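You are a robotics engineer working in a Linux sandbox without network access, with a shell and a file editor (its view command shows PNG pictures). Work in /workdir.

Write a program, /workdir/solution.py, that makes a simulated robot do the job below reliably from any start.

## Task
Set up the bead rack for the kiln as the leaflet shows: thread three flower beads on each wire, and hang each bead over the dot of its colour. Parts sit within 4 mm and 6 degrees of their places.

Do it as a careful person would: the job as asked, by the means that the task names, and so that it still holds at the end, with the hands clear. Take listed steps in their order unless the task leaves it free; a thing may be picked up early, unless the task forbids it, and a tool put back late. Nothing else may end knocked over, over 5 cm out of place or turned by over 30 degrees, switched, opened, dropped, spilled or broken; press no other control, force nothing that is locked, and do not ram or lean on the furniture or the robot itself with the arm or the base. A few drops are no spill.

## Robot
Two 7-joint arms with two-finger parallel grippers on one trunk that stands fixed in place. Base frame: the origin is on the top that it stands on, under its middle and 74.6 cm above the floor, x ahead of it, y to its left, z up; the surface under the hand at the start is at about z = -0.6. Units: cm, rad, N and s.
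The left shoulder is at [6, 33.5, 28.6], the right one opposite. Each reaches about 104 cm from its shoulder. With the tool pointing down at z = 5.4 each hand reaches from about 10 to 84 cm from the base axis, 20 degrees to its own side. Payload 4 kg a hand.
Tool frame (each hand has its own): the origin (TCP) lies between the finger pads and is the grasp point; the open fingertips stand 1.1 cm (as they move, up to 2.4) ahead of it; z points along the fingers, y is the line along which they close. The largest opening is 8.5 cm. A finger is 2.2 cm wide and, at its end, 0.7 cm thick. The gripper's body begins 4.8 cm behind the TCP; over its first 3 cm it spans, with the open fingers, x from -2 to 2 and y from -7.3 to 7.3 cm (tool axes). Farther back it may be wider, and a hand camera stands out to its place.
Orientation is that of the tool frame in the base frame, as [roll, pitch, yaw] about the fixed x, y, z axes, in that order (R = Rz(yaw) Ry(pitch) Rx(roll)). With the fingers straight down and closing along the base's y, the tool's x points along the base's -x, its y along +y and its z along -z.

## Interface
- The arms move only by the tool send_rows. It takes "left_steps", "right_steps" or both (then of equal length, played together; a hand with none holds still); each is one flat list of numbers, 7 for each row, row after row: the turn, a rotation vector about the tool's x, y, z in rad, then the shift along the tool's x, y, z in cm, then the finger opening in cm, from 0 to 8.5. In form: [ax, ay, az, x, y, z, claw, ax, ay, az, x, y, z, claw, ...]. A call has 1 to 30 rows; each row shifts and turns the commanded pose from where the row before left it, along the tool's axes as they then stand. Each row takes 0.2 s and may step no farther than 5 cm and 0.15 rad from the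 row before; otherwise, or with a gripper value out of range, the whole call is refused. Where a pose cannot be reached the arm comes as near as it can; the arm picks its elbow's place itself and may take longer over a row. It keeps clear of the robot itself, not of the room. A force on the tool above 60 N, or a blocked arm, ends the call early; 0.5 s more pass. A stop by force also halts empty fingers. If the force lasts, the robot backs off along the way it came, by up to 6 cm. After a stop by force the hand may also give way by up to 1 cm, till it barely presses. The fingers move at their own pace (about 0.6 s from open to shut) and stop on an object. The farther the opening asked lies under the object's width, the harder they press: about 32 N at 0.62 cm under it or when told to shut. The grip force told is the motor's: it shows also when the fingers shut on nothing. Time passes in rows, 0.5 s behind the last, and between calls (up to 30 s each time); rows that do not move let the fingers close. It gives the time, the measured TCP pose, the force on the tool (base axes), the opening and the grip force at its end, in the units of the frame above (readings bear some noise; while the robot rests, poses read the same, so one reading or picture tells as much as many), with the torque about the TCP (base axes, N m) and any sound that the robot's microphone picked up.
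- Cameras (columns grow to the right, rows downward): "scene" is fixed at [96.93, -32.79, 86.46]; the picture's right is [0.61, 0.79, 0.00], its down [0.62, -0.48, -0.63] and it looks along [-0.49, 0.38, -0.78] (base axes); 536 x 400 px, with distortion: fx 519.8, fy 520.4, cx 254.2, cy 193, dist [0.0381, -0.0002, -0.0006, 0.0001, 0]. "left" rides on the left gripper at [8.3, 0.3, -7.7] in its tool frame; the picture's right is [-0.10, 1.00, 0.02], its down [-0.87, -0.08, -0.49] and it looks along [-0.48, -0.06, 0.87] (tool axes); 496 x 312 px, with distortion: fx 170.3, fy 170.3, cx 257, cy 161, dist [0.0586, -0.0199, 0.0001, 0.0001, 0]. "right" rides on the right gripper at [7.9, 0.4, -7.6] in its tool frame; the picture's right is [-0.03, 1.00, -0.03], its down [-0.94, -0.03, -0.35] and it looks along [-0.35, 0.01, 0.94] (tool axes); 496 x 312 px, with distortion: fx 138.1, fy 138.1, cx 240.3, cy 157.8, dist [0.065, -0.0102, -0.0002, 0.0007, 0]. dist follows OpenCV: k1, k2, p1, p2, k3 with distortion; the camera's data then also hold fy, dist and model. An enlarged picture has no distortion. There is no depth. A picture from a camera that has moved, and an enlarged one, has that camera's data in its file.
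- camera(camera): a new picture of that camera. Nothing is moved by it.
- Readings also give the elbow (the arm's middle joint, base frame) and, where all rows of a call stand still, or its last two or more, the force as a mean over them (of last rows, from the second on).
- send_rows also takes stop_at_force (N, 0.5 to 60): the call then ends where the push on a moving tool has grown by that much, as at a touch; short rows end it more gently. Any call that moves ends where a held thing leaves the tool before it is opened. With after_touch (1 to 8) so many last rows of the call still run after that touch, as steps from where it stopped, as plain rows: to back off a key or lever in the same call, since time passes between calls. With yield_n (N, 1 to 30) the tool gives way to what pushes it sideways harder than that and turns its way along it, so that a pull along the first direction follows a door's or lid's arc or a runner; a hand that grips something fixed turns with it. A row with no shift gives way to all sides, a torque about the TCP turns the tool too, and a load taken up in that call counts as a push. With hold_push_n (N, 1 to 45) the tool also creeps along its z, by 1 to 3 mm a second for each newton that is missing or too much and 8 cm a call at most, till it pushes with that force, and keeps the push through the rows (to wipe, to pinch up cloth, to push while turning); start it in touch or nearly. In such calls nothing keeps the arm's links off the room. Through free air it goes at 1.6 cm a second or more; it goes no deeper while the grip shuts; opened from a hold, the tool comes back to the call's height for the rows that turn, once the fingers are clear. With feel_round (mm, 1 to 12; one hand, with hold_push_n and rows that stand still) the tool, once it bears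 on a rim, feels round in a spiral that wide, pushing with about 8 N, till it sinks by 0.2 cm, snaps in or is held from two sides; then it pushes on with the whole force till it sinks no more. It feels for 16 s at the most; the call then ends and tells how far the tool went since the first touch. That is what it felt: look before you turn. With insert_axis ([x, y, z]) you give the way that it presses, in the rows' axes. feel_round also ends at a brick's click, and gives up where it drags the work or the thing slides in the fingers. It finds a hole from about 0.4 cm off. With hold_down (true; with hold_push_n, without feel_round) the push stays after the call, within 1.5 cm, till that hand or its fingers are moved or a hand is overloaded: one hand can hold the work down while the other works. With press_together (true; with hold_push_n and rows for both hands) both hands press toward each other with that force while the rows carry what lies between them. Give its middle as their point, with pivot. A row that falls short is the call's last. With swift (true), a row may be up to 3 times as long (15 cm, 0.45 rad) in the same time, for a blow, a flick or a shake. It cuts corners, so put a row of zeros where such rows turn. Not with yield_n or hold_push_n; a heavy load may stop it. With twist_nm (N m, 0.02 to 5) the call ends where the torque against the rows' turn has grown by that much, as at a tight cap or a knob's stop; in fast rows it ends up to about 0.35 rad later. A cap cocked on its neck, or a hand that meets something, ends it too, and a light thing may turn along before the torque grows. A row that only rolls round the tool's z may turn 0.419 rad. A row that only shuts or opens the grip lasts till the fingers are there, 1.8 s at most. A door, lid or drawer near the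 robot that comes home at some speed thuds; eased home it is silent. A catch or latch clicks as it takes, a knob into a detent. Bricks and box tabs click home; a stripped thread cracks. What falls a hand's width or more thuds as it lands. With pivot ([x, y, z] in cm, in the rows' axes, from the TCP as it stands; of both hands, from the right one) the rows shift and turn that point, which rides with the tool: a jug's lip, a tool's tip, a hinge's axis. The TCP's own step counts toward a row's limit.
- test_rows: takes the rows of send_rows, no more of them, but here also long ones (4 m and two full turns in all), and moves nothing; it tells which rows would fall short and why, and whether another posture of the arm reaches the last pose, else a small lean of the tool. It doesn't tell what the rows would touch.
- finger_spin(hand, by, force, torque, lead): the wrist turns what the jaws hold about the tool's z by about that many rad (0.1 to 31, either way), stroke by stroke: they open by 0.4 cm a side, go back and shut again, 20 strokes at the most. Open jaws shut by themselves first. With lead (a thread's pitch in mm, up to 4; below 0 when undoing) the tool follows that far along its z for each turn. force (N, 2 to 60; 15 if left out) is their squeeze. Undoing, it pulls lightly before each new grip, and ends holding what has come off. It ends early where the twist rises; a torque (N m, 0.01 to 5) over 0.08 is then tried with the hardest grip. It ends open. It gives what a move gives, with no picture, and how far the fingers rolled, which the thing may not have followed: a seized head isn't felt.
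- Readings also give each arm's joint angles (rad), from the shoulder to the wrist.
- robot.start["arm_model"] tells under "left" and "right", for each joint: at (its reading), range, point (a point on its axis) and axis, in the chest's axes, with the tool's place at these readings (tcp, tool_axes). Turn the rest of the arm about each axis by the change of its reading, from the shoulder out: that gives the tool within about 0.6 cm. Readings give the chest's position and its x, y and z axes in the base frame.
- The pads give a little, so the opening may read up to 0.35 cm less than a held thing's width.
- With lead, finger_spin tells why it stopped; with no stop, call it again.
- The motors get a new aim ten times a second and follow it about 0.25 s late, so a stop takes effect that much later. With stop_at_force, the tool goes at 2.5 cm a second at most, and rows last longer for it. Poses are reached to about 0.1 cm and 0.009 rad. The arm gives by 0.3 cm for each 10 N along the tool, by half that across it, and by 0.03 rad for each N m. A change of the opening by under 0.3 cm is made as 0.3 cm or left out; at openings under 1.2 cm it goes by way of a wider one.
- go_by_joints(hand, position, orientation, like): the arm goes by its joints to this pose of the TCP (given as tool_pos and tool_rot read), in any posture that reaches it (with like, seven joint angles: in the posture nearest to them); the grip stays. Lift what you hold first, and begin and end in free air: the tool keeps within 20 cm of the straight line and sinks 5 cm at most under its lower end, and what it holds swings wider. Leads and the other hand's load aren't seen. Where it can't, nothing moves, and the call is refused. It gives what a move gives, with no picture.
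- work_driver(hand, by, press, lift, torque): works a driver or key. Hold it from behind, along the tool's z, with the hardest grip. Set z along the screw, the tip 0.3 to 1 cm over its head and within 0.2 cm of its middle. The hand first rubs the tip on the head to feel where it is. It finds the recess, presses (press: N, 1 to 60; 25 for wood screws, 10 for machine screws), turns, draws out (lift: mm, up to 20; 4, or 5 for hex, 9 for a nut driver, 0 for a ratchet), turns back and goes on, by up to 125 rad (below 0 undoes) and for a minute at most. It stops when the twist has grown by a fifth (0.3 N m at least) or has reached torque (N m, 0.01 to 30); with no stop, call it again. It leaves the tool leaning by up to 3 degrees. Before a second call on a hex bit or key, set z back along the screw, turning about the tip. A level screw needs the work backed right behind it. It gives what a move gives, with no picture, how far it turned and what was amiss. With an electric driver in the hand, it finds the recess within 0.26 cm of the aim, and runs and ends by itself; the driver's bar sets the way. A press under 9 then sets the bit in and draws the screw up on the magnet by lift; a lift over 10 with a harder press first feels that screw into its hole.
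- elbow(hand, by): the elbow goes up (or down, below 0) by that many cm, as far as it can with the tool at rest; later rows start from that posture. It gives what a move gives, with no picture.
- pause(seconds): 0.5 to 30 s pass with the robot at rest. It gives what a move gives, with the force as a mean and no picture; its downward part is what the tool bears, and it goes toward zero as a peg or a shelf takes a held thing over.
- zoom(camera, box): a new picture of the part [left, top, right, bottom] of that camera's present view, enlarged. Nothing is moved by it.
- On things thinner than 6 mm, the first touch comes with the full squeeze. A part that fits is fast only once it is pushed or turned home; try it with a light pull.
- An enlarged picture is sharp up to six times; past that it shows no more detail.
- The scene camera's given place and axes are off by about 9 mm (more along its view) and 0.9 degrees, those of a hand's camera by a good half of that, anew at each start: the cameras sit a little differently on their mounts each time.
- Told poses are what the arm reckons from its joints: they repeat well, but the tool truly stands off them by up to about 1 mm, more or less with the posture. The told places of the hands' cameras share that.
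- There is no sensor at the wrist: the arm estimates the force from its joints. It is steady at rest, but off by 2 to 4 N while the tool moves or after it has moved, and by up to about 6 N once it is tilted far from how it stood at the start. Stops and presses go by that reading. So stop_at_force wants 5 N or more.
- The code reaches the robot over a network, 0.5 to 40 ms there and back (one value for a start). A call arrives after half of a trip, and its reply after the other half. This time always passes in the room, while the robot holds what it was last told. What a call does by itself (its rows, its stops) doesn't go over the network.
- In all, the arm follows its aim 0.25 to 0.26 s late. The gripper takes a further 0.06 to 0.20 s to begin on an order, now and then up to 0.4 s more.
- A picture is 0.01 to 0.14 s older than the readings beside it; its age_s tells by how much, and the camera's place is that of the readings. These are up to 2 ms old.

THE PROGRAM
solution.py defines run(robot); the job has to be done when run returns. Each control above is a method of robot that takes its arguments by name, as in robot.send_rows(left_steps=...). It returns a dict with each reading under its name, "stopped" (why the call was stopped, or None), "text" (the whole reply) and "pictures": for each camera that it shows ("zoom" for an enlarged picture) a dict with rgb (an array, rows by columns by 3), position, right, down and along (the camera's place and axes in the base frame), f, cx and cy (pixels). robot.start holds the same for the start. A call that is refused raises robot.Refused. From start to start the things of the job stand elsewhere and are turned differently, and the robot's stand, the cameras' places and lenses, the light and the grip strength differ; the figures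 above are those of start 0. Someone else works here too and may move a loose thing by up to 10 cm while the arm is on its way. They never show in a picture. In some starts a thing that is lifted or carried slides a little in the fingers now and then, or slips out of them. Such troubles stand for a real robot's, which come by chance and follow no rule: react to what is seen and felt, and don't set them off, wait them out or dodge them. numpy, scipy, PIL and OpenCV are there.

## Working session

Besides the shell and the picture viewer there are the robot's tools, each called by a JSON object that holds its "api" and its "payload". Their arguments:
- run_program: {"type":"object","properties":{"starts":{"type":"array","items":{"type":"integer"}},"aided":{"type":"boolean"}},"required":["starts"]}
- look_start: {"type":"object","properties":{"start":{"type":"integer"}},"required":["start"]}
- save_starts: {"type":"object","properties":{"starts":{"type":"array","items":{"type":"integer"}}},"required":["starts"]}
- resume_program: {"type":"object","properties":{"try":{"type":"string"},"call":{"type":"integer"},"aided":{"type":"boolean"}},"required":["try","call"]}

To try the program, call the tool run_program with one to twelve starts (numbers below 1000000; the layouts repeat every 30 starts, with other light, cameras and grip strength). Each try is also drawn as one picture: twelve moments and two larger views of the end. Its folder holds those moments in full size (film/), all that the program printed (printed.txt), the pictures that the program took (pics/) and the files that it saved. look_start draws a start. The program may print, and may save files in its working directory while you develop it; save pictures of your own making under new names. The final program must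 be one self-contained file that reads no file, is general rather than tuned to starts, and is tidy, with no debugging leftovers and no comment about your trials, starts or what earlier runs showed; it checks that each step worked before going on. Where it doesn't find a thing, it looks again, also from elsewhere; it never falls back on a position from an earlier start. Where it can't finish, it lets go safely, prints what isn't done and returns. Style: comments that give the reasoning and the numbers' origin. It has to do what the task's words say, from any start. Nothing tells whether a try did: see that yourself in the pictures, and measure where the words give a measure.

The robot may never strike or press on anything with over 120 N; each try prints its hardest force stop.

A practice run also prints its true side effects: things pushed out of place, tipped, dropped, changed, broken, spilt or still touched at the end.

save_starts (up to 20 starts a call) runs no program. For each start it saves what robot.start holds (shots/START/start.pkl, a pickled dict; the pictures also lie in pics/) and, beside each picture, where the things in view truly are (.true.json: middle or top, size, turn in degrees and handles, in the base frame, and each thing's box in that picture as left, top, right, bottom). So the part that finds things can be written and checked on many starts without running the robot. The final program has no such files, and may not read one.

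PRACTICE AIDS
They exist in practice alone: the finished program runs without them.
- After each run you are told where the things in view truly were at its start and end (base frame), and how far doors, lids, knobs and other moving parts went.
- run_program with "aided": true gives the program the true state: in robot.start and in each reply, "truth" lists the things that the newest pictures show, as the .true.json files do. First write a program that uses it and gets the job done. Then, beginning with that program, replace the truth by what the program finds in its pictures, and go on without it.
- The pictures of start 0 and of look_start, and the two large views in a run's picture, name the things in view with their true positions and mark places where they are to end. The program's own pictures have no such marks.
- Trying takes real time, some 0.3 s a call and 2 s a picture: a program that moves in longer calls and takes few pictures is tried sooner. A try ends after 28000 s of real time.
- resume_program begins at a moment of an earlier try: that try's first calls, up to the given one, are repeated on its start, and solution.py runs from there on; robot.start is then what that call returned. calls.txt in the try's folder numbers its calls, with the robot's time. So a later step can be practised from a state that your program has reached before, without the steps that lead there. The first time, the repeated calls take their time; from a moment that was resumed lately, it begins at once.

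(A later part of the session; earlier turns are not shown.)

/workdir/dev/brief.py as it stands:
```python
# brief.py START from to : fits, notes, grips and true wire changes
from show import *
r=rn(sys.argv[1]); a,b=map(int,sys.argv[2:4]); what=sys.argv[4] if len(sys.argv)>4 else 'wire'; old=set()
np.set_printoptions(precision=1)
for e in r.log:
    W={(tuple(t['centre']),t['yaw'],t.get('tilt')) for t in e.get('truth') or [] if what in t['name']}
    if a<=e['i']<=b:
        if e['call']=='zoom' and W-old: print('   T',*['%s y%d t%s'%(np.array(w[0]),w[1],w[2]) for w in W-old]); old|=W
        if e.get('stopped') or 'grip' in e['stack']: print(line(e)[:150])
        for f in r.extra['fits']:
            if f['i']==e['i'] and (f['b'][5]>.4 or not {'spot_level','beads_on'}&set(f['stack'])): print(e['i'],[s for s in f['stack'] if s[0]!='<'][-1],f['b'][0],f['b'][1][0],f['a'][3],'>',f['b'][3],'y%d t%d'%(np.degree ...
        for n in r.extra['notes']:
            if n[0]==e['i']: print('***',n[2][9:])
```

```bash
cd /workdir && cat src/10_base.py src/15_hand.py
```

```text
from contextlib import suppress
from heapq import heapify, heappop, heappush
from itertools import islice, product

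import cv2
import numpy as np
from scipy.linalg import block_diag
from scipy.ndimage import shift
from scipy.optimize import least_squares
from scipy.spatial import KDTree
from scipy.spatial.transform import Rotation

# --- The kit, in cm at full size. All its parts share one scale (0.92 to 1), which is read off
# --- the spacing of the dots. Sizes are measured in rectified close-ups. Rack axes: u runs along
# --- the wires to the robot's left, v away from the robot, heights count from the board's top.
DOT_PITCH = np.array([4.6, 5.0])
DOT_RADIUS = 0.75
FOOT_HALF = np.array([10.5, 8.5])
FOOT_TOP = 1.6
RIM_HALF, RIM_TOP = np.array([1.4, 7.7]), 2.6       # the rims round the two slots
SLOT_U = 8.0
BOARD_MIDDLE = np.array([0.0, 2.5])
BOARD_HALF = np.array([42.0, 15.0])
BOARD_THICK = 1.2
PLATE_LONG, PLATE_HIGH, PLATE_THICK = 14.0, 6.6, 1.4
NOTCH_MOUTH, NOTCH_THROAT, NOTCH_DEEP = 1.6, 0.55, 1.2
WIRE_LONG, WIRE_RADIUS = 20.0, 0.19
WIRE_HUNG = FOOT_TOP + PLATE_HIGH - NOTCH_DEEP + WIRE_RADIUS
REST_MIDDLE = np.array([27.0, -4.0])    # the two notched bars on the board that offer the wires
REST_BAR_U, REST_PITCH, REST_TOP, WIRE_RESTING = 7.2, 4.0, 2.6, 1.75
REST_BAR_HALF = np.array([0.6, 6.0])
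BEAD_RADIUS, BEAD_VALLEY, BEAD_THICK = 1.45, 1.12, 1.4      # six petals: tips and valleys
BEAD_MOUTH, BEAD_BORE = 0.54, 0.4       # radii
BEAD_SAG = BEAD_BORE - WIRE_RADIUS      # a hanging bead's middle lies this far under the wire's
COLOURS = ("blue", "pink", "yellow")
BENCH_END = 68.0        # in u: from 5 cm beyond this there may be a wall
# The leaflet, 42 cm wide, stands somewhere between robot and board and leans back.
LEAFLET_FRONT, LEAFLET_SPAN, LEAFLET_HIGH, LEAFLET_LEAN = -13.3, 36.0, 27.5, 0.53

# --- The robot.
ROW_SHIFT, ROW_TURN, ROWS_A_CALL = 4.5, 0.145, 30   # just inside the limits of send_rows
CLEAR_HEIGHT = 11.0     # above the board: whatever travels passes 2.5 cm over the finished rack
TOUCH_N = 7         # safely above the 2 to 4 N that the force reading errs by in motion
GRIP_ROOM = 0.6     # the gap round the fingers that is ample; a sixth of it will do at a pinch
# The bench may end at a wall 62 cm aside. The arm is 5 cm thick, and the elbow's place less sure.
ELBOW_ROOM, WRIST_ROOM = 51, 55.5
UP = np.array([0.0, 0.0, 1.0])
LEVEL = np.eye(3)[:2]


class Setback(Exception):
    """A step did not work; the job looks at things afresh and tries again."""


class NoWay(Setback):
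    """A move was not begun, for want of reach or room."""


def unit(vector):
    return vector / np.maximum(np.linalg.norm(vector, axis=-1, keepdims=True), 1e-12)


def wrap(angle, period=2 * np.pi):
    return (angle + period / 2) % period - period / 2


def level(angle):
    """The level unit vector at this bearing."""
    return np.array([np.cos(angle), np.sin(angle), 0.0])


def bearing(vector):
    return np.arctan2(vector[1], vector[0])


def turn(rotation_vector):
    return cv2.Rodrigues(np.asarray(rotation_vector, float))[0]


def rotation(matrix):
    return Rotation.from_matrix(matrix).as_rotvec()


def swing(start, end):
    """The shortest rotation vector that takes one unit vector to another."""
    axis = np.cross(start, end)
    return unit(axis) * np.arctan2(np.linalg.norm(axis), start @ end)


def downward(heading, lean=0.0):
    """Tool axes with the fingers down and the camera's side (tool x) at the heading.
    A positive lean swings the fingers out towards that side, which lifts the camera."""
    x = level(heading)
    return np.column_stack([x, np.cross(-UP, x), -UP]) @ turn([0, lean, 0])


def overhead(axes):
    """The way up that stays between the pads of a hand in this posture."""
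    return unit(UP - axes[2, 1] * axes[:, 1])


def block(*spans, step=0.5):
    """Points that fill a box, given by its (low, high) or its one value along each axis."""
    lines = [np.linspace(np.min(span), np.max(span), int(np.ceil(np.ptp(span) / step)) + 1)
             for span in spans]
    return np.stack(np.meshgrid(*lines), axis=-1).reshape(-1, len(spans))


def circle(count):
    """Unit vectors round the x axis."""
    angles = np.arange(count) * 2 * np.pi / count
    return np.column_stack([0 * angles, np.cos(angles), np.sin(angles)])


def frame(axis, upward=UP):
    """Right-handed axes whose x is this one, and whose z points upward as far as it can."""
    y = unit(np.cross(upward, axis) + 1e-6 * np.cross([1, 0, 0], axis))
    return np.column_stack([axis, y, np.cross(axis, y)])


def hidden(target, eyes, points):
    """For each place of a camera, whether taller things among the points hide the target."""
    points = points - target
    points = points[(points[:, 2] > 2) & (np.linalg.norm(points, axis=1) < 25)]
    aside = np.sum(points ** 2, axis=1) - (unit(eyes - target) @ points.T) ** 2
    return aside.min(1, initial=np.inf) < 1.5 ** 2


def fingertip(opening):
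    """How far the fingertips stand ahead of the TCP. They swing on 5.7 cm links, from 2.37 cm
    when shut (felt by touch) to 1.1 cm when wide open."""
    sine = opening / 2 / 5.715 - 0.103
    return 2.37 + 5.715 * (np.sqrt(1 - sine ** 2) - 0.9947)


class Picture:
    """An enlarged picture, which is free of distortion, with its camera's corrected pose."""

    def __init__(self, data, correction, cast):
        self.rgb = data["rgb"]
        # Lightness, redness and yellowness. They are logarithmic, so shade shifts the first and
        # leaves the other two nearly alone. The 6 keeps the grain of dark places small.
        mix = np.float32([[0.3, 1, 0.5], [0.55, -1, 0.5], [0.15, 0, -1]])
        self.tones = np.log(blur(np.float32(self.rgb), 0.7) + 6) @ mix - np.float32([0, *cast])
        self.focal, self.centre = data["f"], np.array([data["cx"], data["cy"]])
        self.told = told_pose(data)
        self.correct(correction)

    def correct(self, correction):
        self.eye, self.axes = corrected(*self.told, correction)
        return self

    def project(self, points):
        local = (points - self.eye) @ self.axes
        return local[..., :2] / np.maximum(local[..., 2:], 1e-3) * self.focal + self.centre

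    def shows(self, points, margin=1):
        pixels = self.project(points)
        size = np.array(self.rgb.shape[1::-1])
        return np.all((pixels >= margin) & (pixels <= size - 1 - margin), axis=-1)

    def onto(self, point, height):
        """Where the line of sight through a point meets the level plane at this height."""
        ray = point - self.eye
        return self.eye + ray * (height - self.eye[2]) / ray[..., 2:]

    def sample(self, image, points):
        """What an image of this picture's size holds at a grid of places."""
        pixels = self.project(points).astype(np.float32)
        return cv2.remap(image, pixels, None, cv2.INTER_LINEAR, borderMode=cv2.BORDER_REPLICATE)


def told_pose(data):
    axes = np.column_stack([data["right"], data["down"], data["along"]])
    return np.array(data["position"], float), Rotation.from_matrix(axes).as_matrix()


def corrected(eye, axes, correction):
    """A camera's pose after a shift and a turn in its own axes."""
    return eye + axes @ correction[:3], axes @ turn(correction[3:])


def sheet(middle, across, along, half_across, half_along, step):
    """A plane grid of places: columns run across, rows along."""
    a, b = (np.arange(-round(half / step), round(half / step) + 1) * step
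            for half in (half_across, half_along))
    return middle + a[None, :, None] * across + b[:, None, None] * along


def blur(image, sigma):
    return cv2.GaussianBlur(image, (0, 0), sigma)


class Camera:
    """The fixed scene camera, and the base of a hand's camera."""

    def __init__(self, robot, name):
        self.robot, self.name = robot, name
        self.lens = robot.start["pictures"][name]
        self.correction = np.zeros(6)
        self.cast = np.zeros(2)     # the hue in which it shows grey things

    def told(self):
        return told_pose(self.lens)

    def look(self, target, radius):
        """An enlarged picture of the ball round the target, at most the sharp six times."""
        eye, axes = corrected(*self.told(), self.correction)
        lens = self.lens
        height, width = lens["rgb"].shape[:2]
        local = (target - eye) @ axes
        rim = local + radius * unit(np.cross(local, [[1, 0, 0], [-1, 0, 0], [0, 1, 0], [0, -1, 0]]))
        pixels = rim[:, :2] / np.maximum(rim[:, 2:], 1) * lens["f"] + [lens["cx"], lens["cy"]]
        pixels = np.clip(pixels, 0, [width, height])
        size = np.array([width, height])
        half = size / 2 * max(1 / 6, *(np.ptp(pixels, axis=0) / size))
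        middle = np.clip((pixels.min(0) + pixels.max(0)) / 2, half, size - half)
        box = [int(round(edge)) for edge in (*(middle - half), *(middle + half))]
        reply = self.robot.zoom(camera=self.name, box=box)
        return Picture(reply["pictures"]["zoom"], self.correction, self.cast)


def hand_boxes(opening, closing):
    """The hand as boxes in tool axes (low and high corner), with what the fingers sweep as they
    shut from one opening to the other. Sizes are from the data sheet and from side views."""
    tip, inner, outer = fingertip(closing), closing / 2, opening / 2
    finger = np.array([[[-1.1, inner, tip - 0.6], [1.1, outer + 0.7, tip]],
                       [[-1.1, inner, tip - 4.0], [1.1, outer + 1.45, tip - 0.6]],
                       [[-1.6, 0, -4.8], [1.6, outer + 3.4, tip - 4.0]]])       # knuckle
    mirrored = np.sort(finger * [1, -1, 1], axis=1)
    body = [[[-2, -7.3, -8.1], [2, 7.3, -4.8]],         # linkage
            [[-5.6, -4.8, -30], [9.9, 4.8, -8.0]]]      # wrist with the cameras
    return np.vstack([finger, mirrored, body])


class Hand(Camera):
    """One arm with its gripper and camera. Both hands share the dict of newest readings."""

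    def __init__(self, robot, name, readings):
        super().__init__(robot, name)
        self.readings = readings
        self.asked = min(self.opening, 8.5)
        self.load, self.load_width = [], 0.0    # the held part and those on it, in tool axes
        eye, axes = told_pose(self.lens)
        self.mount = (eye - self.pos) @ self.axes, self.axes.T @ axes
        self.model = {key: np.array(value) for key, value in robot.start["arm_model"][name].items()}
        tcp, _, points, joint_axes = self.links(self.joints)
        self.shoulder = np.r_[points[0, :2], points[1, 2]]
        self.length = np.linalg.norm(tcp - points[5])
        self.roll_sense = -np.sign(joint_axes[6] @ self.axes[:, 2])
        self.side = np.sign(self.shoulder[1])

    @property
    def pos(self):
        return np.array(self.readings[self.name + "_tool_pos"], float)

    @property
    def axes(self):
        return Rotation.from_euler("xyz", self.readings[self.name + "_tool_rot"]).as_matrix()

    @property
    def opening(self):
        return self.readings[self.name + "_opening"]

    @property
    def joints(self):
        return np.array(self.readings[self.name + "_joint angles"], float)

    def told(self):
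        return self.pos + self.axes @ self.mount[0], self.axes @ self.mount[1]

    def body(self):
        """Points that fill the hand, and 1.5 cm more round its wrist."""
        boxes = hand_boxes(self.opening, self.opening)
        boxes[-1] += [[-1.5], [1.5]]
        return self.pos + np.vstack([block(*box.T, step=1.5) for box in boxes]) @ self.axes.T

    # --- What is held

    def hold(self, parts):
        """Notes that these parts, as they now stand, ride with the hand."""
        self.load = [part.seen_from(self.pos, self.axes) for part in parts]

    def held(self):
        pos, axes = self.pos, self.axes
        return [part.posed(pos + axes @ part.centre, axes @ part.axes) for part in self.load]

    def has_lost_load(self):
        return bool(self.load) and self.opening < 0.4 * self.load_width

    def pose_for(self, centre, axes):
        """The hand's pose that gives the held part this one."""
        own = axes @ self.load[0].axes.T
        return centre - own @ self.load[0].centre, own

    # --- Planning

    def links(self, joints):
        """The tool's pose, and a point on each joint's axis and that axis, at these angles."""
        model = self.model
        origin = np.array(self.readings["chest position"], float)
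        axes = np.array(self.readings["chest axes"], float).T
        points, joint_axes = [], []
        for point, axis, change in zip(model["point"], model["axis"], joints - model["at"]):
            points.append(origin + axes @ point)
            joint_axes.append(axes @ axis)
            axes = axes @ turn(axis * change)
            origin = points[-1] - axes @ point
        return (origin + axes @ model["tcp"], axes @ model["tool_axes"].T,
                np.array(points), np.array(joint_axes))

    def span(self, pos, axes):
        """The line from shoulder to wrist, which can be 24.3 to 73.5 cm long."""
        return pos - self.length * axes[:, 2] - self.shoulder

    def posture(self, pos, axes):
        """The tool's lean (a rotation vector) and heading, and the bearing of the wrist from the
        shoulder. The last joint stands at about heading less bearing, and ends at 3.05 rad."""
        lean, outward = swing(-UP, axes[:, 2]), bearing(self.span(pos, axes))
        return lean, outward + wrap(bearing(turn(-lean) @ axes[:, 0]) - outward), outward

    def reaches(self, pos, axes):
        """A quick first test, with a margin."""
        _, heading, outward = self.posture(pos, axes)
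        return 26 < np.linalg.norm(self.span(pos, axes)) < 72 and abs(heading - outward) < 2.7

    def path(self, poses, pace=1.0):
        """One pose for each row on the way through these. The heading turns the way round that
        the last joint allows."""
        pos = self.pos
        lean, heading, outward = self.posture(pos, self.axes)
        wound = outward + self.roll_sense * self.joints[6]
        heading = wound + wrap(heading - wound)
        path = []
        for goal, goal_axes in poses:
            goal_lean, goal_heading, _ = self.posture(goal, goal_axes)
            angle = np.linalg.norm(goal_lean - lean) + abs(goal_heading - heading)
            count = int(max(np.linalg.norm(goal - pos) / ROW_SHIFT / pace, angle / ROW_TURN)) + 1
            for share in np.arange(1, count + 1) / count:
                path.append((pos + share * (goal - pos),
                             turn(lean + share * (goal_lean - lean))
                             @ downward(heading + share * (goal_heading - heading))))
            pos, lean, heading = goal, goal_lean, goal_heading
        return path

    def rows(self, path):
        before = [(self.pos, self.axes), *path]
        return [[*rotation(axes.T @ goal_axes), *((goal - pos) @ axes), self.asked]
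                for (pos, axes), (goal, goal_axes) in zip(before, path)]

    def steps(self, rows):
        return {self.name + "_steps": [float(number) for row in rows for number in row]}

    def nearer(self, joints, pos, axes, lift=False):
        """One step of the joints towards a pose, by the arm's own rule: it changes them as little
        as it can. Also gives the joints' places, and how far the elbow stands out of the upright
        plane through shoulder and wrist. Lifting the elbow brings that down to 4 cm."""
        tcp, tool_axes, points, joint_axes = self.links(joints)
        lever = np.hstack([np.cross(joint_axes, tcp - points) / 100, joint_axes]).T
        miss = np.r_[(pos - tcp) / 100, rotation(axes @ tool_axes.T)]
        normal = unit(np.cross(UP, points[5] - self.shoulder))
        swivel = (points[3] - self.shoulder) @ normal
        if lift:
            sway = np.cross(joint_axes, points[3] - points) @ normal * (np.arange(7) < 3)
            lever = np.vstack([lever, sway / 100])
            miss = np.r_[miss, (np.clip(swivel, -4, 4) - swivel) / 100]
        change = lever.T @ np.linalg.solve(lever @ lever.T + 1e-5 * np.eye(len(miss)), miss)
        return joints + change / max(1, np.abs(change).max() / 0.3), points, abs(swivel)

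    def rehearse(self, path):
        """Cuts a path into legs between which the elbow has to be lifted, for nothing else keeps
        it off the walls. Also tells whether the arm has room and its joints have range."""
        joints, legs, fits = self.joints, [[]], True
        low, high = self.model["range"].T.copy()
        low[1] = -0.15      # below that the elbow swings out behind, where a wall may be too
        low[4], high[4] = -2.2, 2.2     # beyond that the wrist has flipped over, and stays so
        low, high = np.minimum(low + 0.03, joints - 0.01), np.maximum(high - 0.03, joints + 0.01)
        _, points, swivel = self.nearer(joints, self.pos, self.axes)
        room = np.maximum(self.side * points[:, 1] + 1, np.repeat([ELBOW_ROOM, WRIST_ROOM], [4, 3]))
        for pose in path:
            if swivel > 12 or swivel > 6 and self.side * points[3, 1] > ELBOW_ROOM - 6:
                legs.append([])
                resting = self.links(joints)[:2]
                for _ in range(10):
                    joints = self.nearer(joints, *resting, lift=True)[0]
            for _ in range(2):
                joints, points, swivel = self.nearer(joints, *pose)
            legs[-1].append(pose)
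            fits &= np.all((low < joints) & (joints < high) & (self.side * points[:, 1] < room))
        return legs, fits

    def can_follow(self, path):
        if not self.rehearse(path)[1]:
            return False
        # The robot knows best where it would meet itself; it takes longer rows for that.
        stride = len(path) // ROWS_A_CALL + 1
        reply = self.robot.test_rows(**self.steps(self.rows(path[::-stride][::-1])))
        return "fall short" not in reply["text"]

    # --- Moving

    def send(self, rows, **options):
        """Plays rows, and tells why they were stopped, if they were."""
        for first in range(0, len(rows), ROWS_A_CALL):
            reply = self.robot.send_rows(**self.steps(rows[first:first + ROWS_A_CALL]), **options)
            self.readings.update(reply)
            if self.has_lost_load():
                raise Setback(f"a part slipped out of the {self.name} hand")
            if "out of reach" in reply["text"]:
                raise Setback(f"the {self.name} hand could not reach")
            if reply["stopped"]:
                return reply["stopped"]
        return None

    def follow(self, poses, pace=1.0):
        for index, leg in enumerate(self.rehearse(self.path(poses, pace))[0]):
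            if index:
                with suppress(self.robot.Refused):
                    self.readings.update(self.robot.elbow(hand=self.name, by=20))
            stopped = self.send(self.rows(leg))
            if stopped or leg and np.linalg.norm(self.pos - leg[-1][0]) > 1.0:
                raise Setback(f"the {self.name} hand did not get there ({stopped or 'fell short'})")

    def settle(self, pos, axes):
        """Moves end 1 mm off, at times 2 mm; this makes the worse ones good."""
        for _ in range(3):
            askew = np.linalg.norm(rotation(self.axes.T @ axes))
            if np.linalg.norm(self.pos - pos) > 0.13 or askew > 0.012:
                self.follow([(pos, axes)])

    def feel(self, way, step=0.3):
        """Creeps this far, and tells how much of it was left undone by a touch."""
        goal = self.pos + way
        path = self.path([(goal, self.axes)], step / ROW_SHIFT)
        touched = self.send(self.rows(path), stop_at_force=TOUCH_N)
        return (goal - self.pos) @ unit(way) if touched else 0.0

    def move_by(self, way, pace=1.0):
        self.follow([(self.pos + way, self.axes)], pace)

    def grip(self, opening):
        """Sets the fingers, and gives the opening that they came to."""
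        self.asked = float(np.clip(opening, 0, 8.5))
        self.send([[0, 0, 0, 0, 0, 0, self.asked]])
        return self.opening

    def straighten(self, pos, axes):
        """Goes by the joints to a pose with the camera outward, and the elbow over the line from
        shoulder to wrist. From there every joint has room either way."""
        facing = self.model["axis"][0, 2] * bearing(pos - self.shoulder)
        with suppress(self.robot.Refused):      # then the rehearsals work round the posture
            self.readings.update(self.robot.go_by_joints(
                hand=self.name, position=pos.tolist(),
                orientation=Rotation.from_matrix(axes).as_euler("xyz").tolist(),
                like=[float(facing), 0.3, 0, 1.5, 0, 1.3, 0]))
```

```bash
cd /workdir && cat src/20_foot.py src/30_things.py
```

```text
class Rack:
    """The rack's axes and scale. The origin is on the board's top under the foot's middle."""

    def __init__(self, origin, angle, scale):
        self.origin, self.angle, self.scale = np.array(origin, float), angle, scale
        self.u, self.v = level(angle), level(angle - np.pi / 2)
        self.top = self.at(0, 0, FOOT_TOP)

    def moved(self, middle, angle):
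        return Rack([*middle[:2], self.origin[2]], angle, self.scale)

    def place(self, points):
        """The base-frame places of full-size rack coordinates."""
        return self.origin + self.scale * (points @ np.array([self.u, self.v, UP]))

    def at(self, u, v, height=0.0):
        return self.place(np.array([u, v, height]))

    def local(self, points):
        return (points - self.origin) @ np.column_stack([self.u, self.v, UP]) / self.scale

    def dots(self):
        """The nine dots, row by row from the robot outward, each row along u."""
        return np.array([self.at(*(DOT_PITCH * [column, row]), FOOT_TOP)
                         for row in (-1, 0, 1) for column in (-1, 0, 1)])


class Palette:
    """The three colours as the dots show them in this light."""

    # For each colour, a mix of redness and yellowness in which it stands out from wood and from
    # the other two, and which glare and shade change little.
    TELLING = {"blue": [-1, -0.2], "pink": [1, -0.5], "yellow": [-1.4, 1]}
    # In sunlight, from a lightness of 5.1 on, the strongest channel runs into its end. Each colour
    # then loses about so many times what is left of it.
    FADING = {"blue": 1.5, "pink": 2.5, "yellow": 1.0}

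    def __init__(self, dot_hues):
        # Blue is the least red of the three, and yellow is far yellower than pink.
        redness, yellowness = dot_hues.T
        middle = (yellowness.max() + np.median(yellowness)) / 2
        names = np.where(redness < (redness.min() + np.median(redness)) / 2, "blue",
                         np.where(yellowness > middle, "yellow", "pink"))
        self.pattern = names.reshape(3, 3).tolist()
        self.hues = {name: np.median(dot_hues[names == name], axis=0) for name in COLOURS}
        # The blend of the three that has the hue of white flecks and of steel.
        self.grey = np.dot([0.42, 0.33, 0.25], list(self.hues.values()))

    def coloured(self, tones, colour):
        """1 on a bead of this colour, which has 0.7 of its dot's strength; 0 on wood, with 0.15."""
        mix = np.divide(self.TELLING[colour], (self.hues[colour] - self.grey) @ self.TELLING[colour])
        strength = tones[..., 1:] @ np.float32(mix)
        lost = self.FADING[colour] * np.maximum(strength + np.float32(self.grey @ mix), 0)
        strength += lost * np.clip((tones[..., 0] - 5.1) / 0.3, 0, 1)
        return np.clip((strength - 0.2) / 0.35, 0, 1)

    def likeness(self, tones, stuff):
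        """An image in which things of this stuff are brighter than all that is round them."""
        if stuff == "wood":     # a plate's top has less shade than the board below
            return 6 * tones[..., 0]
        if stuff == "steel":    # dark and without colour; yellowness is the grainier measure
            return -1.5 * tones[..., 0] - 6 * np.hypot(tones[..., 1], 0.4 * tones[..., 2])
        # A bench can have a bead's very hue, but it is darker. Black has a lightness of 2.
        return 1.5 * (tones[..., 0] - 2) * self.coloured(tones, stuff)


def round_spots(picture, middle, half, step):
    """The dot-sized round spots on the level plane through the middle, each as a row of
    four pairs: x and y, its pixel, its hue counted from that of the wood round it, and that."""
    grid = sheet(middle, level(0), level(np.pi / 2), half, half, step)
    hue = blur(picture.sample(picture.tones, grid)[..., 1:].copy(), 0.04 / step + 0.5)
    # A median over 4 cm is the wood's hue, as a dot covers a tenth of that square.
    width = int(2 / step) * 2 + 1
    levels = np.clip(hue * 70 + 90, 0, 255).astype(np.uint8)
    wood = np.dstack([cv2.medianBlur(levels[..., i].copy(), width) for i in (0, 1)])
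    wood = (wood - np.float32(89.5)) / 70
    hues, contrast = np.dstack([hue - wood, wood]), np.linalg.norm(hue - wood, axis=2)
    peak = cv2.dilate(blur(contrast, 0.15 / step), np.ones((width // 3, width // 3)))
    # The palest dot, the pink one, stands out by 0.4; its edge is where half of that is left.
    mask = (contrast > peak / 2) & (peak > 0.17) & picture.shows(grid)
    count, labels, stats, _ = cv2.connectedComponentsWithStats(mask.astype(np.uint8))
    spots = []
    for label in range(1, count):
        if not 0.5 < stats[label, 4] * step ** 2 / (np.pi * DOT_RADIUS ** 2) < 1.5:
            continue
        inside = labels == label
        points = grid[inside]
        narrow, wide = np.sqrt(np.linalg.eigvalsh(np.cov(points[:, :2].T)))
        filled = len(points) * step ** 2 / (4 * np.pi * narrow * wide + 1e-9)
        if narrow > (0.9 - step) * wide and filled > 0.96 and picture.shows(points, 3).all():
            place = points.mean(0)
            spots.append([*place[:2], *picture.project(place), *np.median(hues[inside], axis=0)])
    return np.reshape(spots, (-1, 8))


def find_dots(picture, middle, half, step, least=7):
    """The rack whose grid of dots the picture shows, and the spot of each dot seen, by number."""
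    spots = round_spots(picture, middle, half, step)
    seen = spots[:, 0] + 1j * spots[:, 1]       # as complex numbers, a product scales and turns
    pattern = Rack(np.zeros(3), 0, 1).dots() @ [1, 1j, 0]
    best = None
    for first, second in zip(*np.nonzero(np.abs(np.abs(seen[:, None] - seen) - 4.5) < 0.7)):
        for anchor in pattern[[0, 1, 3, 4, 6, 7]]:
            factor = (seen[second] - seen[first]) / DOT_PITCH[0]
            gaps = np.abs((seen[first] + (pattern - anchor) * factor)[:, None] - seen)
            dots = np.flatnonzero(gaps.min(1) < 1.0)
            if len(dots) < least or factor.imag < 0:
                continue
            matches = gaps.argmin(1)[dots]
            terms = np.column_stack([pattern[dots], np.ones(len(dots))])
            fit = np.linalg.lstsq(terms, seen[matches], rcond=None)[0]
            # The two pitches differ, so the grid fits worse when turned by a right angle.
            merit = len(dots) - 10 * np.abs(terms @ fit - seen[matches]).mean()
            if best is None or merit > best[0]:
                best = merit, fit, dict(zip(dots, spots[matches]))
    if best is None:
        return None, {}
    _, (factor, centre), found = best
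    origin = [centre.real, centre.imag, middle[2] - FOOT_TOP * abs(factor)]
    return Rack(origin, np.angle(factor), abs(factor)), found


def adjust(rack, sightings, heights):
    """Fits the rack and each camera's correction to the dots as seen in several pictures.

    sightings: for each camera a list of (picture, spots by dot). heights: the foot's top as each
    hand felt it. An arm may be off by 1 mm, so each gets that much play in where it sees the foot.
    """
    sightings = {camera: [seen for seen in own if seen[1]] for camera, own in sightings.items()}
    cameras = list(sightings)
    top = np.mean(list(heights.values()))

    def rack_of(values):
        return Rack([*values[:2], top - FOOT_TOP * values[3]], *values[2:4])

    def misfit(values):
        dots, terms = rack_of(values).dots(), []
        for camera, own in zip(cameras, values[4:].reshape(-1, 8)):
            shifted = dots + [*own[6:], heights.get(camera, top) - top]
            for picture, spots in sightings[camera]:
                seen = np.array(list(spots.values()))[:, 2:4]
                miss = picture.correct(own[:6]).project(shifted[list(spots)]) - seen
                terms.append(miss.ravel() / picture.focal / 0.0015)     # good to 1.5 mrad
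            terms.append(own / [0.7, 0.7, 0.7, 0.012, 0.012, 0.012, 0.05, 0.05])    # as specified
        return np.concatenate(terms)

    start = np.r_[rack.origin[:2], rack.angle, rack.scale, np.zeros(8 * len(cameras))]
    values = least_squares(misfit, start, loss="soft_l1", x_scale="jac").x
    if np.percentile(np.abs(misfit(values)), 95) > 5:
        raise Setback("the foot did not stay in one place")
    for camera, own in zip(cameras, values[4:].reshape(-1, 8)):
        camera.correction = own[:6]
    return rack_of(values)


class Part:
    """A loose part. Its x axis runs along a plate or wire, and through a bead's hole.

    A part is measured by laying pairs of probes across the edges that a camera would see, and
    seeking the pose in which most pairs have the part's stuff on their inner side only.
    """

    AXIS = np.array([1.0, 0.0, 0.0])
    landmark = [0, 0, 0]    # the middle of what is measured
    either_way = 0.0        # what an edge counts for when it is brighter outside

    def __init__(self, stuff, scale, centre, axes):
        self.stuff, self.scale, self.centre, self.axes = stuff, scale, centre, axes
        self.match = 0.0

    @property
    def axis(self):
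        return self.axes[:, 0]

    @property
    def found(self):
        return self.match > self.sure

    def at(self, points):
        return self.centre + self.scale * np.asarray(points, float) @ self.axes.T

    def posed(self, centre, axes=None):
        return type(self)(self.stuff, self.scale, centre, self.axes if axes is None else axes)

    def reversed(self):
        return self.posed(self.centre, self.axes * [-1, -1, 1])

    def seen_from(self, pos, axes):
        """The part in the axes of a hand with this pose."""
        return self.posed((self.centre - pos) @ axes, axes.T @ self.axes)

    def coincides(self, other, within=1.0):
        """Whether two sightings can only be of one part."""
        gap = (other.centre - self.centre) * [1, 1, 0.5]
        return other.stuff == self.stuff and np.linalg.norm(gap) < within

    def play(self):
        """The shifts and turns by which a measured part may still be off, or have been nudged."""
        return 0.8 * self.axes.T[:2], 0.06 * self.axes.T[2]

    def credible(self, floor):
        """Whether to believe in a part that was found like this over a floor of this height."""
        return self.found

    def settled(self, floor, pictures, palette):
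        """The part as it would come to rest, where that is surer than its measured pose."""
        return self

    def beads_on(self, pictures, palette, expected=0):
        """The beads that the pictures show threaded on it. Those expected need less proof."""
        return []

    def fitted(self, pictures, palette, shifts, turns=()):
        """The part in the pose that matches the pictures best. It may lie off the present one by
        any share of each shift and of each turn (a rotation vector), either way."""
        images = [palette.likeness(picture.tones, self.stuff) for picture in pictures]
        freedom = block_diag(np.reshape(shifts, (-1, 3)), np.reshape(turns, (-1, 3)))
        travel = np.linalg.norm(freedom * np.repeat([1, self.reach], 3), axis=1)

        def poses(shares):
            change = np.atleast_2d(shares) @ freedom
            return (self.centre + change[:, :3],
                    Rotation.from_rotvec(change[:, 3:]).as_matrix() @ self.axes)

        def match(shares, gap):
            centres, axes = poses(shares)
            total, count = 0, 0
            for picture, image in zip(pictures, images):
                eyes = (picture.eye - centres)[:, None] @ axes / self.scale
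                *pair, weight = self.probes(eyes, gap)
                inner, outer = (centres[:, None] + self.scale * side @ axes.transpose(0, 2, 1)
                                for side in pair)
                step = np.tanh(2 * (picture.sample(image, inner) - picture.sample(image, outer)))
                step += (1 + self.either_way) * np.maximum(-step, 0) * bool(self.either_way)
                seen = picture.shows(outer)
                total += np.sum(step * weight * seen, axis=1)
                count += np.sum(weight * np.where(seen, 1, 0.3), axis=1)
            return total / count

        # Differential evolution, with the probes closing in on the edges as it settles.
        random = np.random.default_rng(0)
        trials = np.vstack([0 * travel, random.uniform(-1, 1, (300 * len(travel), len(travel)))])
        for gap in np.geomspace(0.4, 0.05, 30):
            # Where the pictures leave it open, the present pose is preferred.
            best = trials[np.argsort(0.02 * np.sum(trials ** 2, 1) - match(trials, gap))[:20]]
            a, b, c = best[random.integers(20, size=(3, 100))]
            jitter = random.normal(size=a.shape) * np.minimum(0.2 * gap / travel, 0.3)
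            trials = np.vstack([best, np.clip(a + 0.7 * (b - c) + jitter, -1, 1)])
        found = self.posed(*(each[0] for each in poses(np.median(best, axis=0))))
        found.match = match(np.median(best, axis=0), 0.15)[0]
        return found


class Bead(Part):
    name, reach, sure, sure_close = "bead", BEAD_RADIUS, 0.62, 0.45

    @property
    def flat(self):
        return abs(self.axis[2]) > np.cos(0.3)      # the axis is measured to 0.2 rad

    def doubt(self):
        return np.diag([1.6, 1.6, 2.0]), 1.6 * self.axes.T[1:]

    def play(self):
        return 0.8 * LEVEL, []

    def outline(self):
        return self.centre + 2.5 * np.vstack([LEVEL, -LEVEL])

    def credible(self, floor):
        # A narrow strip of reddish bench can match by 0.8, but not as a bead that rests on it.
        return self.match > self.sure + min(0.3 * abs(self.body()[:, 2].min() - floor), 0.23)

    def settled(self, floor, pictures, palette):
        # A bead may overhang an edge, so the level next above counts as well.
        for height in floor + self.scale * (BEAD_THICK / 2 + np.array([0, BOARD_THICK])):
            if self.flat and abs(self.centre[2] - height) < 0.55:
                lying = self.posed(np.r_[self.centre[:2], height], frame(UP))
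                return lying.fitted(pictures, palette, 0.4 * LEVEL)
        return self

    def probes(self, eyes, gap):
        """The outline of a drum with rounded edges, which the petals fill to 0.4 mm but for the
        narrow cuts between them, and the mouth of the hole."""
        rounding, radius, half = 0.35, BEAD_RADIUS, 0.66
        sight = unit(eyes)
        facing = sight[..., :1]
        near = np.where(facing < 0, -1, 1)
        spokes = circle(32)
        out = near * unit(np.cross(np.cross(self.AXIS, spokes), sight))
        rim = ((radius - rounding) * spokes + rounding * out
               + (half - rounding) * np.tanh(50 * out[..., :1]) * self.AXIS)
        flank = unit(np.cross(self.AXIS, sight)) * np.repeat([[-1], [1]], 4, axis=0)
        side = radius * flank + np.tile([-0.36, -0.12, 0.12, 0.36], 2)[:, None] * self.AXIS
        mouth = BEAD_MOUTH * spokes + near * BEAD_THICK / 2 * self.AXIS
        # The wall between mouth and valleys is only 6 mm wide.
        inner = [rim - gap * out, side - gap * flank, mouth + min(gap, 0.3) * spokes]
        outer = [rim + gap * out, side + gap * flank, mouth - min(gap, 0.3) * spokes]
        square = np.abs(facing[:, 0])
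        weight = np.repeat(np.hstack([square ** 0, np.sqrt(1 - square ** 2), square]),
                           [32, 8, 32], axis=1)
        return np.concatenate(inner, 1), np.concatenate(outer, 1), weight

    def body(self):
        return self.at(np.vstack([BEAD_RADIUS * circle(16) + x * self.AXIS for x in (-0.6, 0.6)]))


class ThreadedBead(Bead):
    """A bead on a level wire, seen from above. Its faces lie in shade, so the lit band of its rim
    tells its place three times better than its outline does."""

    sure, sure_close = 0.55, 0.33

    def filled(self, picture, palette):
        """The share of it that has its colour. A dot that shows behind the wire fills under half."""
        facing = self.posed(self.centre, frame(self.axis, picture.eye - self.centre))
        band = facing.at(block((-0.4, 0.4), (-1, 1), 0.7, step=0.2))
        return palette.coloured(picture.sample(picture.tones, band[None]), self.stuff).mean()

    def probes(self, eyes, gap):
        near = unit(eyes * [0, 1, 1])
        flank = np.cross(self.AXIS, near)
        angles = np.tile(np.linspace(-0.9, 0.9, 10), 2)[:, None]
        face = np.repeat([[-1], [1]], 10, axis=0) * self.AXIS
        arcs = ((BEAD_RADIUS + BEAD_VALLEY) / 2 * (np.cos(angles) * near + np.sin(angles) * flank)
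                + 0.67 * face)
        aside = flank * np.repeat([[-1], [1]], 4, axis=0)
        sides = 1.4 * aside + np.tile([-0.36, -0.12, 0.12, 0.36], 2)[:, None] * self.AXIS
        wide = max(gap, 0.15)       # either a petal or a valley may be at the side
        return (np.hstack([arcs - gap * face, sides - wide * aside]),
                np.hstack([arcs + gap * face, sides + wide * aside]), 1.0)


class Wire(Part):
    name, reach, sure, sure_close = "wire", WIRE_LONG / 2, 0.45, 0.25
    shown_from = -9.6

    def doubt(self):
        """Along its z, the line of sight, it may be anywhere from the bench to the rack's top."""
        return self.axes.T * [[9], [0.7], [6]], self.axes.T[1:] * [[0.6], [0.05]]

    def coincides(self, other, within=1.0):
        along, *aside = (other.centre - self.centre) @ self.axes
        return other.stuff == self.stuff and np.linalg.norm([along / 7, *aside]) < within

    def credible(self, floor):
        # Shadows along edges match by 0.6, and a piece of another wire, seen end-on, by 0.75.
        sunk = max(floor - self.centre[2], 0)
        return self.match > 0.62 + 0.4 * self.axis[2] ** 2 + 0.3 * sunk

    def settled(self, floor, pictures, palette):
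        lying = floor + WIRE_RADIUS * self.scale
        if self.centre[2] < lying + 0.3:
            return self.posed(np.r_[self.centre[:2], lying], frame(level(bearing(self.axis))))
        return self.posed(self.centre, frame(self.axis))

    def beads_on(self, pictures, palette, expected=0):
        beads = []
        for colour in COLOURS:
            bead = ThreadedBead(colour, self.scale, self.at([0, 0, -BEAD_SAG]), self.axes)
            bead = bead.fitted(pictures, palette, self.axes.T[:2] * [[7], [0.3]])
            bead.match *= max(bead.filled(picture, palette) for picture in pictures)
            beads.append(bead)
        return [bead for rank, bead in enumerate(sorted(beads, key=lambda bead: -bead.match))
                if bead.found or rank < expected and bead.match > bead.sure_close]

    def outline(self):
        return self.at(block((-11, 11), 0, 0, step=5.5))

    def along(self, part):
        """How far along the wire a part is, from its middle."""
        return (part.centre - self.centre) @ self.axis

    def carries(self, bead):
        aside = bead.centre - self.centre - self.along(bead) * self.axis
        return (np.linalg.norm(aside) < 0.7 and abs(self.along(bead)) < self.reach
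                and abs(bead.axis @ self.axis) > 0.7)

    def hinders(self, bead):
        """By how much it is in the way of fingers round a loose bead, which reach out 3.3 cm."""
        along, aside, _ = (bead.centre - self.centre) @ frame(self.axis)
        return max(0, 3.3 - np.hypot(max(abs(along) - self.reach * self.scale, 0), aside))

    def covers(self, part):
        """Whether lifting another part would lift this wire too."""
        gaps = self.at(block((-10, 10), 0, 0))[:, None] - part.body()
        across = np.linalg.norm(gaps[..., :2], axis=2) < 0.45
        return part is not self and np.any(across & (gaps[..., 2] > -0.1))

    def probes(self, eyes, gap):
        """The flanks and the ends, which are half balls."""
        line = np.linspace(self.shown_from, 9.6, 25)[:, None] * self.AXIS
        flank = unit(np.cross(self.AXIS, eyes))
        way = np.repeat([[-1], [1]], 3, axis=0) * self.AXIS
        balls = (WIRE_LONG / 2 - WIRE_RADIUS) * way
        sight = unit(eyes - balls)
        onward = unit(np.cross(np.cross(sight, way), sight))
        out = np.hstack([flank * np.repeat([[-1], [1]], 25, axis=0),
                         unit(onward + flank * np.tile([-0.5, 0, 0.5], 2)[:, None])])
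        core = np.vstack([line, line, balls])
        weight = np.repeat([1, 2], [50, 6]) * (core[:, 0] > self.shown_from - 1)
        return core + max(WIRE_RADIUS - gap, 0) * out, core + (WIRE_RADIUS + gap) * out, weight

    def body(self):
        return self.at(block((-10, 10), (-WIRE_RADIUS, WIRE_RADIUS), WIRE_RADIUS))


class Tip(Wire):
    """A wire of which only the front third shows, ahead of fingers and beads."""

    shown_from, sure = 3.5, 0.7
    either_way = 0.8        # it gleams, and is seen against the dark bench


class Plate(Part):
    """Its z axis points to the notched edge."""

    name, reach, sure, sure_close = "plate", PLATE_LONG / 2, 0.75, 0.45
    landmark = [0, 0, PLATE_HIGH / 2]
    either_way = 0.5        # the hand's shadow can make it darker than the board

    def doubt(self):
        return np.diag([1.4, 1.4, 2.0]), 0.12 * self.axes.T[1:]

    def outline(self):
        return self.at(block((-8, 8), 0, PLATE_HIGH / 2, step=4))

    def probes(self, eyes, gap):
        """The four lands of the notched edge, its ends, and the dark throats of the notches."""
        top, half = PLATE_HIGH / 2, PLATE_THICK / 2
        lands = np.r_[1.1:4:0.7, 6.1, 6.7]
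        inner, outer = [], []
        for side in (-1, 1):
            for x in np.r_[lands, -lands]:
                inner.append([x, side * (half - gap), top])
                outer.append([x, side * (half + gap), top])
            for y in (-0.4, 0, 0.4):
                inner.append([side * (PLATE_LONG / 2 - gap), y, top])
                outer.append([side * (PLATE_LONG / 2 + gap), y, top])
                for x in np.array([-1, 0, 1]) * DOT_PITCH[1]:
                    inner.append([x + side * (NOTCH_THROAT / 2 + gap), y, top - 0.65])
                    outer.append([x + side * max(NOTCH_THROAT / 2 - gap, 0), y, top - 0.65])
        return np.array(inner), np.array(outer), 1.0

    def body(self):
        return self.at(block((-7, 7), (-0.7, 0.7), (-3.3, 3.3), step=0.7))


class FallenPlate(Plate):
    """A plate on its face. Its z axis points up from that, and its y axis to the notched edge."""

    landmark = [0, 0, PLATE_THICK / 2]
    either_way = 0.0

    def doubt(self):
        return np.diag([1.6, 1.6, 2.0]), self.axes.T * [[0.5], [0.25], [0.15]]

    def outline(self):
        return self.at(block((-8, 8), (-4, 4), 0, step=8))

    def probes(self, eyes, gap):
        """The outline of the upper face. Only the notches tell which way round it lies."""
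        end, top = PLATE_LONG / 2, PLATE_HIGH / 2
        edges = []      # a point of the outline, and the way out from it
        for side in (-1, 1):
            edges += [[side * x, y, 0, np.sign(y)] for x in (1.3, 2.5, 3.7, 6.4) for y in (-top, top)]
            edges += [[side * end, y, side, 0] for y in np.linspace(-2.8, 2.8, 5)]
            for x in np.array([-1, 0, 1]) * DOT_PITCH[1]:
                edges += [[x + side * (NOTCH_MOUTH + NOTCH_THROAT) / 4, top - 0.33, -0.8 * side, 0.6],
                          [x + side * NOTCH_THROAT / 2, top - 0.9, -side, 0]]
        points, out = np.insert(np.hsplit(np.array(edges), 2), 2, 0, axis=2)
        return points + self.landmark - gap * out, points + self.landmark + gap * out, 1.0

    def body(self):
        return self.at(block((-7, 7), (-3.3, 3.3), (-0.7, 0.7), step=0.7))


def disc(radius):
    return cv2.getStructuringElement(cv2.MORPH_ELLIPSE, (2 * round(radius) + 1,) * 2)


def peaks(strength, least, apart):
    """The indices of a map's peaks, strongest first."""
    strength = strength.copy()
    while strength.max() > least:
        index = np.unravel_index(strength.argmax(), strength.shape)
        yield index
        cv2.circle(strength, (int(index[1]), int(index[0])), round(apart), 0, -1)


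def bench(rack, height, step):
    """A level grid over all that lies between the leaflet and the bench's front edge."""
    return sheet(rack.at(0, 1, height), rack.u, rack.v, 61, 25, step)


def spot_beads(pictures, palette, board, rack):
    """Bead-sized patches of bead colour, the most distinct first."""
    step = 0.125
    grid = bench(board, 0.4, step)       # midway between beads on the board and beside it
    beads = []
    for colour in COLOURS:
        strength = np.zeros(grid.shape[:2], np.float32)
        for picture in pictures:
            seen = picture.shows(grid).astype(np.uint8)
            left, top, width, height = cv2.boundingRect(seen)
            if min(width, height) < 3 / step:
                continue
            window = np.s_[top:top + height, left:left + width]
            tones = picture.sample(picture.tones, grid[window])
            image = blur(palette.likeness(tones, colour), 1)
            coloured = palette.coloured(blur(tones, 1), colour) * seen[window]
            for place in picture.onto(rack.dots(), grid[0, 0, 2]):
                coloured[np.linalg.norm(grid[window] - place, axis=2) < 1.2 * DOT_RADIUS] = 0
            # Fill the hole, then drop what is thinner than a bead that stands on its rim.
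            image = cv2.morphologyEx(image, cv2.MORPH_CLOSE, disc(0.6 / step))
            image = cv2.morphologyEx(image, cv2.MORPH_OPEN, disc(0.4 / step))
            # It has to stand out all round, but for one neighbour. A strip of bench goes on both ways.
            ring = np.array([shift(image, spoke[1:] * 2.1 / step, order=0, mode="nearest")
                             for spoke in circle(24)])
            around = np.maximum(np.sort(ring, axis=0)[-6], np.minimum(ring[:12], ring[12:]).max(0))
            kernel = np.float32(disc(1.3 / step))
            filled = cv2.filter2D(coloured, -1, kernel / kernel.sum())
            own = np.tanh(image - around) * filled * (filled > 0.35) * seen[window]
            strength[window] = np.maximum(strength[window], blur(own, 0.25 / step))
        for index in peaks(strength, 0.2, 2.2 / step):
            beads.append(Bead(colour, rack.scale, grid[index], frame(UP)))
            beads[-1].match = strength[index]
    return sorted(beads, key=lambda bead: -bead.match)


def spot_level(model, pictures, palette, board, width):
    """Parts that lie level at about the model's height, the most distinct first. The model's
    probes, turned every way, are slid over a plan view that keeps details of about this width."""
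    step, half = 0.125, 88
    grid = bench(board, board.local(model.at(model.landmark))[2], step)
    total, count = np.zeros((2, *grid.shape[:2]), np.float32)
    for picture in pictures:
        image = picture.sample(palette.likeness(picture.tones, model.stuff), grid)
        seen = picture.shows(grid)
        total += seen * np.tanh(3 * (blur(image, 0.8) - blur(image, 0.7 * width / step)))
        count += seen
    image = total / np.maximum(count, 1)
    pair = [model.at(side).reshape(-1, 3) - model.centre
            for side in model.probes(np.array([[1000 * UP]]), 0.25)[:2]]
    spins, scores = [turn(angle * UP) for angle in np.arange(0, 2 * np.pi, 0.05)], []
    for spin in spins:
        kernel = np.zeros((2 * half + 1,) * 2, np.float32)
        for points, sign in zip(pair, (1, -1)):
            cells = np.rint(np.array([board.v, board.u]) @ spin @ points.T / step).astype(int)
            np.add.at(kernel, tuple(cells + half), sign / len(points) / 2)
        scores.append(cv2.filter2D(image, -1, kernel))
    strength, best = np.max(scores, axis=0), np.argmax(scores, axis=0)
    parts = []
    for index in islice(peaks(strength, 0.25, 2.5 / step), 10):
        part = model.posed(np.r_[grid[index][:2], model.centre[2]], spins[best[index]] @ model.axes)
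        if not any(part.coincides(other, 2) for other in parts):
            parts.append(part.fitted(pictures, palette, part.axes.T[:2] * [[2], [0.5]], 0.06 * UP))
    return sorted(parts, key=lambda part: -part.match)


def spot_plates(pictures, palette, board, rack):
    for kind, height in ((Plate, PLATE_HIGH / 2), (FallenPlate, PLATE_THICK)):
        model = kind("wood", board.scale, board.at(0, 0, height), np.eye(3))
        yield from (plate for plate in spot_level(model, pictures, palette, board, PLATE_THICK)
                    if plate.match > 0.6)


def spot_wires(pictures, palette, board, rack):
    model = Wire("steel", board.scale, board.at(0, 0, WIRE_RESTING), np.eye(3))
    return [wire.posed(wire.centre, frame(wire.axis, pictures[0].eye - wire.centre))
            for wire in spot_level(model, pictures, palette, board, 2 * WIRE_RADIUS) if wire.found]
```

```bash
cd /workdir; cd dev && python3 brief.py 96 185 420 wire 2>&1 | cut -c1-220 | head -70
```

```text
187 181.9 l take_wire>take>grip>_inj n1 [20.2 16.2  4.4] o0.36 F[-0. -2.  1.]
*** a part slipped out of the left hand.
   T [25.  17.   2.7] y-43 t29 [27.2 14.8  3. ] y137 t61 [19.7 11.4  2.7] y-43 t15
195 spot_level Wire s [24.8 16.8  2.7] > [24.8 16.7  2.7] y-44 t0 m0.73 [192, 193, 194, 195]
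195 spot_level Wire s [19.4 11.4  2.7] > [19.4 11.4  2.7] y136 t0 m0.67 [192, 193, 194, 195]
198 spot_level Wire s [47.  27.4  2.7] > [47.1 27.4  2.7] y136 t0 m0.49 
198 spot_level Wire s [24.8 17.   2.7] > [24.9 17.   2.7] y136 t0 m0.90 
198 spot_level Wire s [20.2 11.   2.7] > [19.6 11.4  2.7] y136 t0 m0.87 
204 inspect Wire s [47.1 27.4  2.7] > [48.7 27.7 -0.5] y136 t0 m0.42 [201, 204]
209 inspect Wire s [48.7 27.7 -0.5] > [55.4 21.7 -1.8] y136 t0 m0.37 [201, 204, 209]
217 spot_level Wire s [27.4 14.7  2.7] > [27.5 14.9  2.7] y136 t0 m0.77 
217 spot_level Wire s [19.6 11.3  2.7] > [19.8 11.4  2.7] y136 t0 m0.80 
220 spot_level Wire s [35.7 38.6  2.7] > [35.7 38.6  2.7] y136 t0 m0.51 
228 inspect Wire s [35.7 38.6  2.7] > [36.7 36.   7.5] y137 t-1 m0.40 [225, 228]
231 inspect Wire s [36.7 36.   7.5] > [36.7 36.   7.5] y137 t0 m0.24 [225, 228, 231]
237 spot_level Wire s [24.9 16.9  2.7] > [25.1 16.9  2.7] y-43 t0 m0.78 
237 spot_level Wire s [11.5 28.1  2.7] > [11.5 28.   2.7] y-179 t0 m0.42 
237 spot_level Wire s [15.9 14.9  2.7] > [16.1 14.9  2.7] y135 t0 m0.44 
242 spot_level Wire s [61.8 13.5  2.7] > [62.2 13.2  2.7] y136 t0 m0.49 
242 spot_level Wire s [47.2 -7.9  2.7] > [47.3 -7.9  2.7] y-133 t0 m0.67 
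250 inspect Wire s [47.3 -7.9  2.7] > [47.5 -9.2 -3.2] y-133 t10 m0.37 [247, 250]
253 inspect Wire s [47.5 -9.2 -3.2] > [51.  -5.5 -5.1] y-133 t0 m0.35 [247, 250, 253]
262 inspect Wire s [62.2 13.2  2.7] > [64.4  9.   6.7] y137 t0 m0.40 [259, 262]
265 inspect Wire s [64.4  9.   6.7] > [60.8 10.5  8.7] y137 t-2 m0.28 [259, 262, 265]
270 spot_level Wire s [50.9 -3.9  2.7] > [51.  -3.9  2.7] y-133 t0 m0.70 
270 spot_level Wire s [19.  -7.   2.7] > [19.  -7.4  2.7] y143 t0 m0.46 
280 inspect Wire s [19.  -7.4  2.7] > [16.9 -7.   0.3] y144 t0 m0.52 [275, 280]
285 inspect Wire s [16.9 -7.   0.3] > [16.9 -7.   0.2] y144 t0 m0.52 [275, 280, 285]
293 inspect Wire s [51.  -3.9  2.7] > [49.8 -7.  -3.2] y-133 t1 m0.35 [290, 293]
296 inspect Wire s [49.8 -7.  -3.2] > [49.3 -7.4 -4.8] y-133 t0 m0.33 [290, 293, 296]
299 spot_level Wire s [74.6  1.6  2.7] > [75.2  1.1  2.7] y137 t0 m0.46 
307 inspect Wire s [75.2  1.1  2.7] > [74.1  3.9 -1.1] y136 t0 m0.45 [304, 307]
310 inspect Wire s [74.1  3.9 -1.1] > [71.6  6.6 -2.2] y136 t0 m0.41 [304, 307, 310]
318 spot_level Wire s [ 92.  -14.3   2.7] > [ 90.8 -13.4   2.7] y136 t0 m0.54 
324 inspect Wire s [ 90.8 -13.4   2.7] > [ 92.9 -14.2  -0.7] y136 t0 m0.46 [321, 324]
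327 inspect Wire s [ 92.9 -14.2  -0.7] > [ 88.7 -10.1  -1. ] y135 t-2 m0.40 [321, 324, 327]
333 spot_level Wire s [24.9 17.1  2.7] > [25.  16.9  2.7] y136 t0 m0.95 
333 spot_level Wire s [19.6 11.5  2.7] > [19.6 11.3  2.7] y136 t0 m0.92 
338 spot_level Wire s [27.4 14.5  2.7] > [27.3 14.6  2.7] y-43 t0 m0.86 
338 spot_level Wire s [36.2  2.4  2.7] > [36.2  2.4  2.7] y-133 t0 m0.65 
346 inspect Wire s [36.2  2.4  2.7] > [37.3  2.2  1.3] y-132 t0 m0.35 [343, 346]
349 inspect Wire s [37.3  2.2  1.3] > [39.9  6.2  1.6] y-133 t0 m0.40 [343, 346, 349]
354 spot_level Wire s [37.  36.9  2.7] > [37.1 36.9  2.7] y136 t0 m0.51 
354 spot_level Wire s [26.6 46.7  2.7] > [26.8 46.4  2.7] y137 t0 m0.40 
354 spot_level Wire s [19.4 21.8  2.7] > [19.7 21.7  2.7] y136 t0 m0.72 
360 inspect Wire s [37.1 36.9  2.7] > [39.6 36.3 -1. ] y136 t-9 m0.40 [357, 360]
363 inspect Wire s [39.6 36.3 -1. ] > [40.8 35.3 -0.9] y135 t-6 m0.38 [357, 360, 363]
368 spot_level Wire s [19.5 11.4  2.7] > [19.8 11.4  2.7] y136 t0 m0.86 
368 spot_level Wire s [26.8 15.3  2.7] > [26.9 15.3  2.7] y136 t0 m0.74 
373 spot_level Wire s [46.7 27.9  2.7] > [46.5 27.9  2.7] y136 t0 m0.45 
373 spot_level Wire s [56.9 18.2  2.7] > [56.7 18.4  2.7] y136 t0 m0.44 
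379 inspect Wire s [46.5 27.9  2.7] > [49.  23.6  6.8] y137 t0 m0.45 [376, 379]
382 inspect Wire s [49.  23.6  6.8] > [49.1 23.7  6.9] y137 t-1 m0.30 [376, 379, 382]
385 spot_level Wire s [27.6  4.   2.7] > [26.7  4.8  2.7] y137 t0 m0.42 
```

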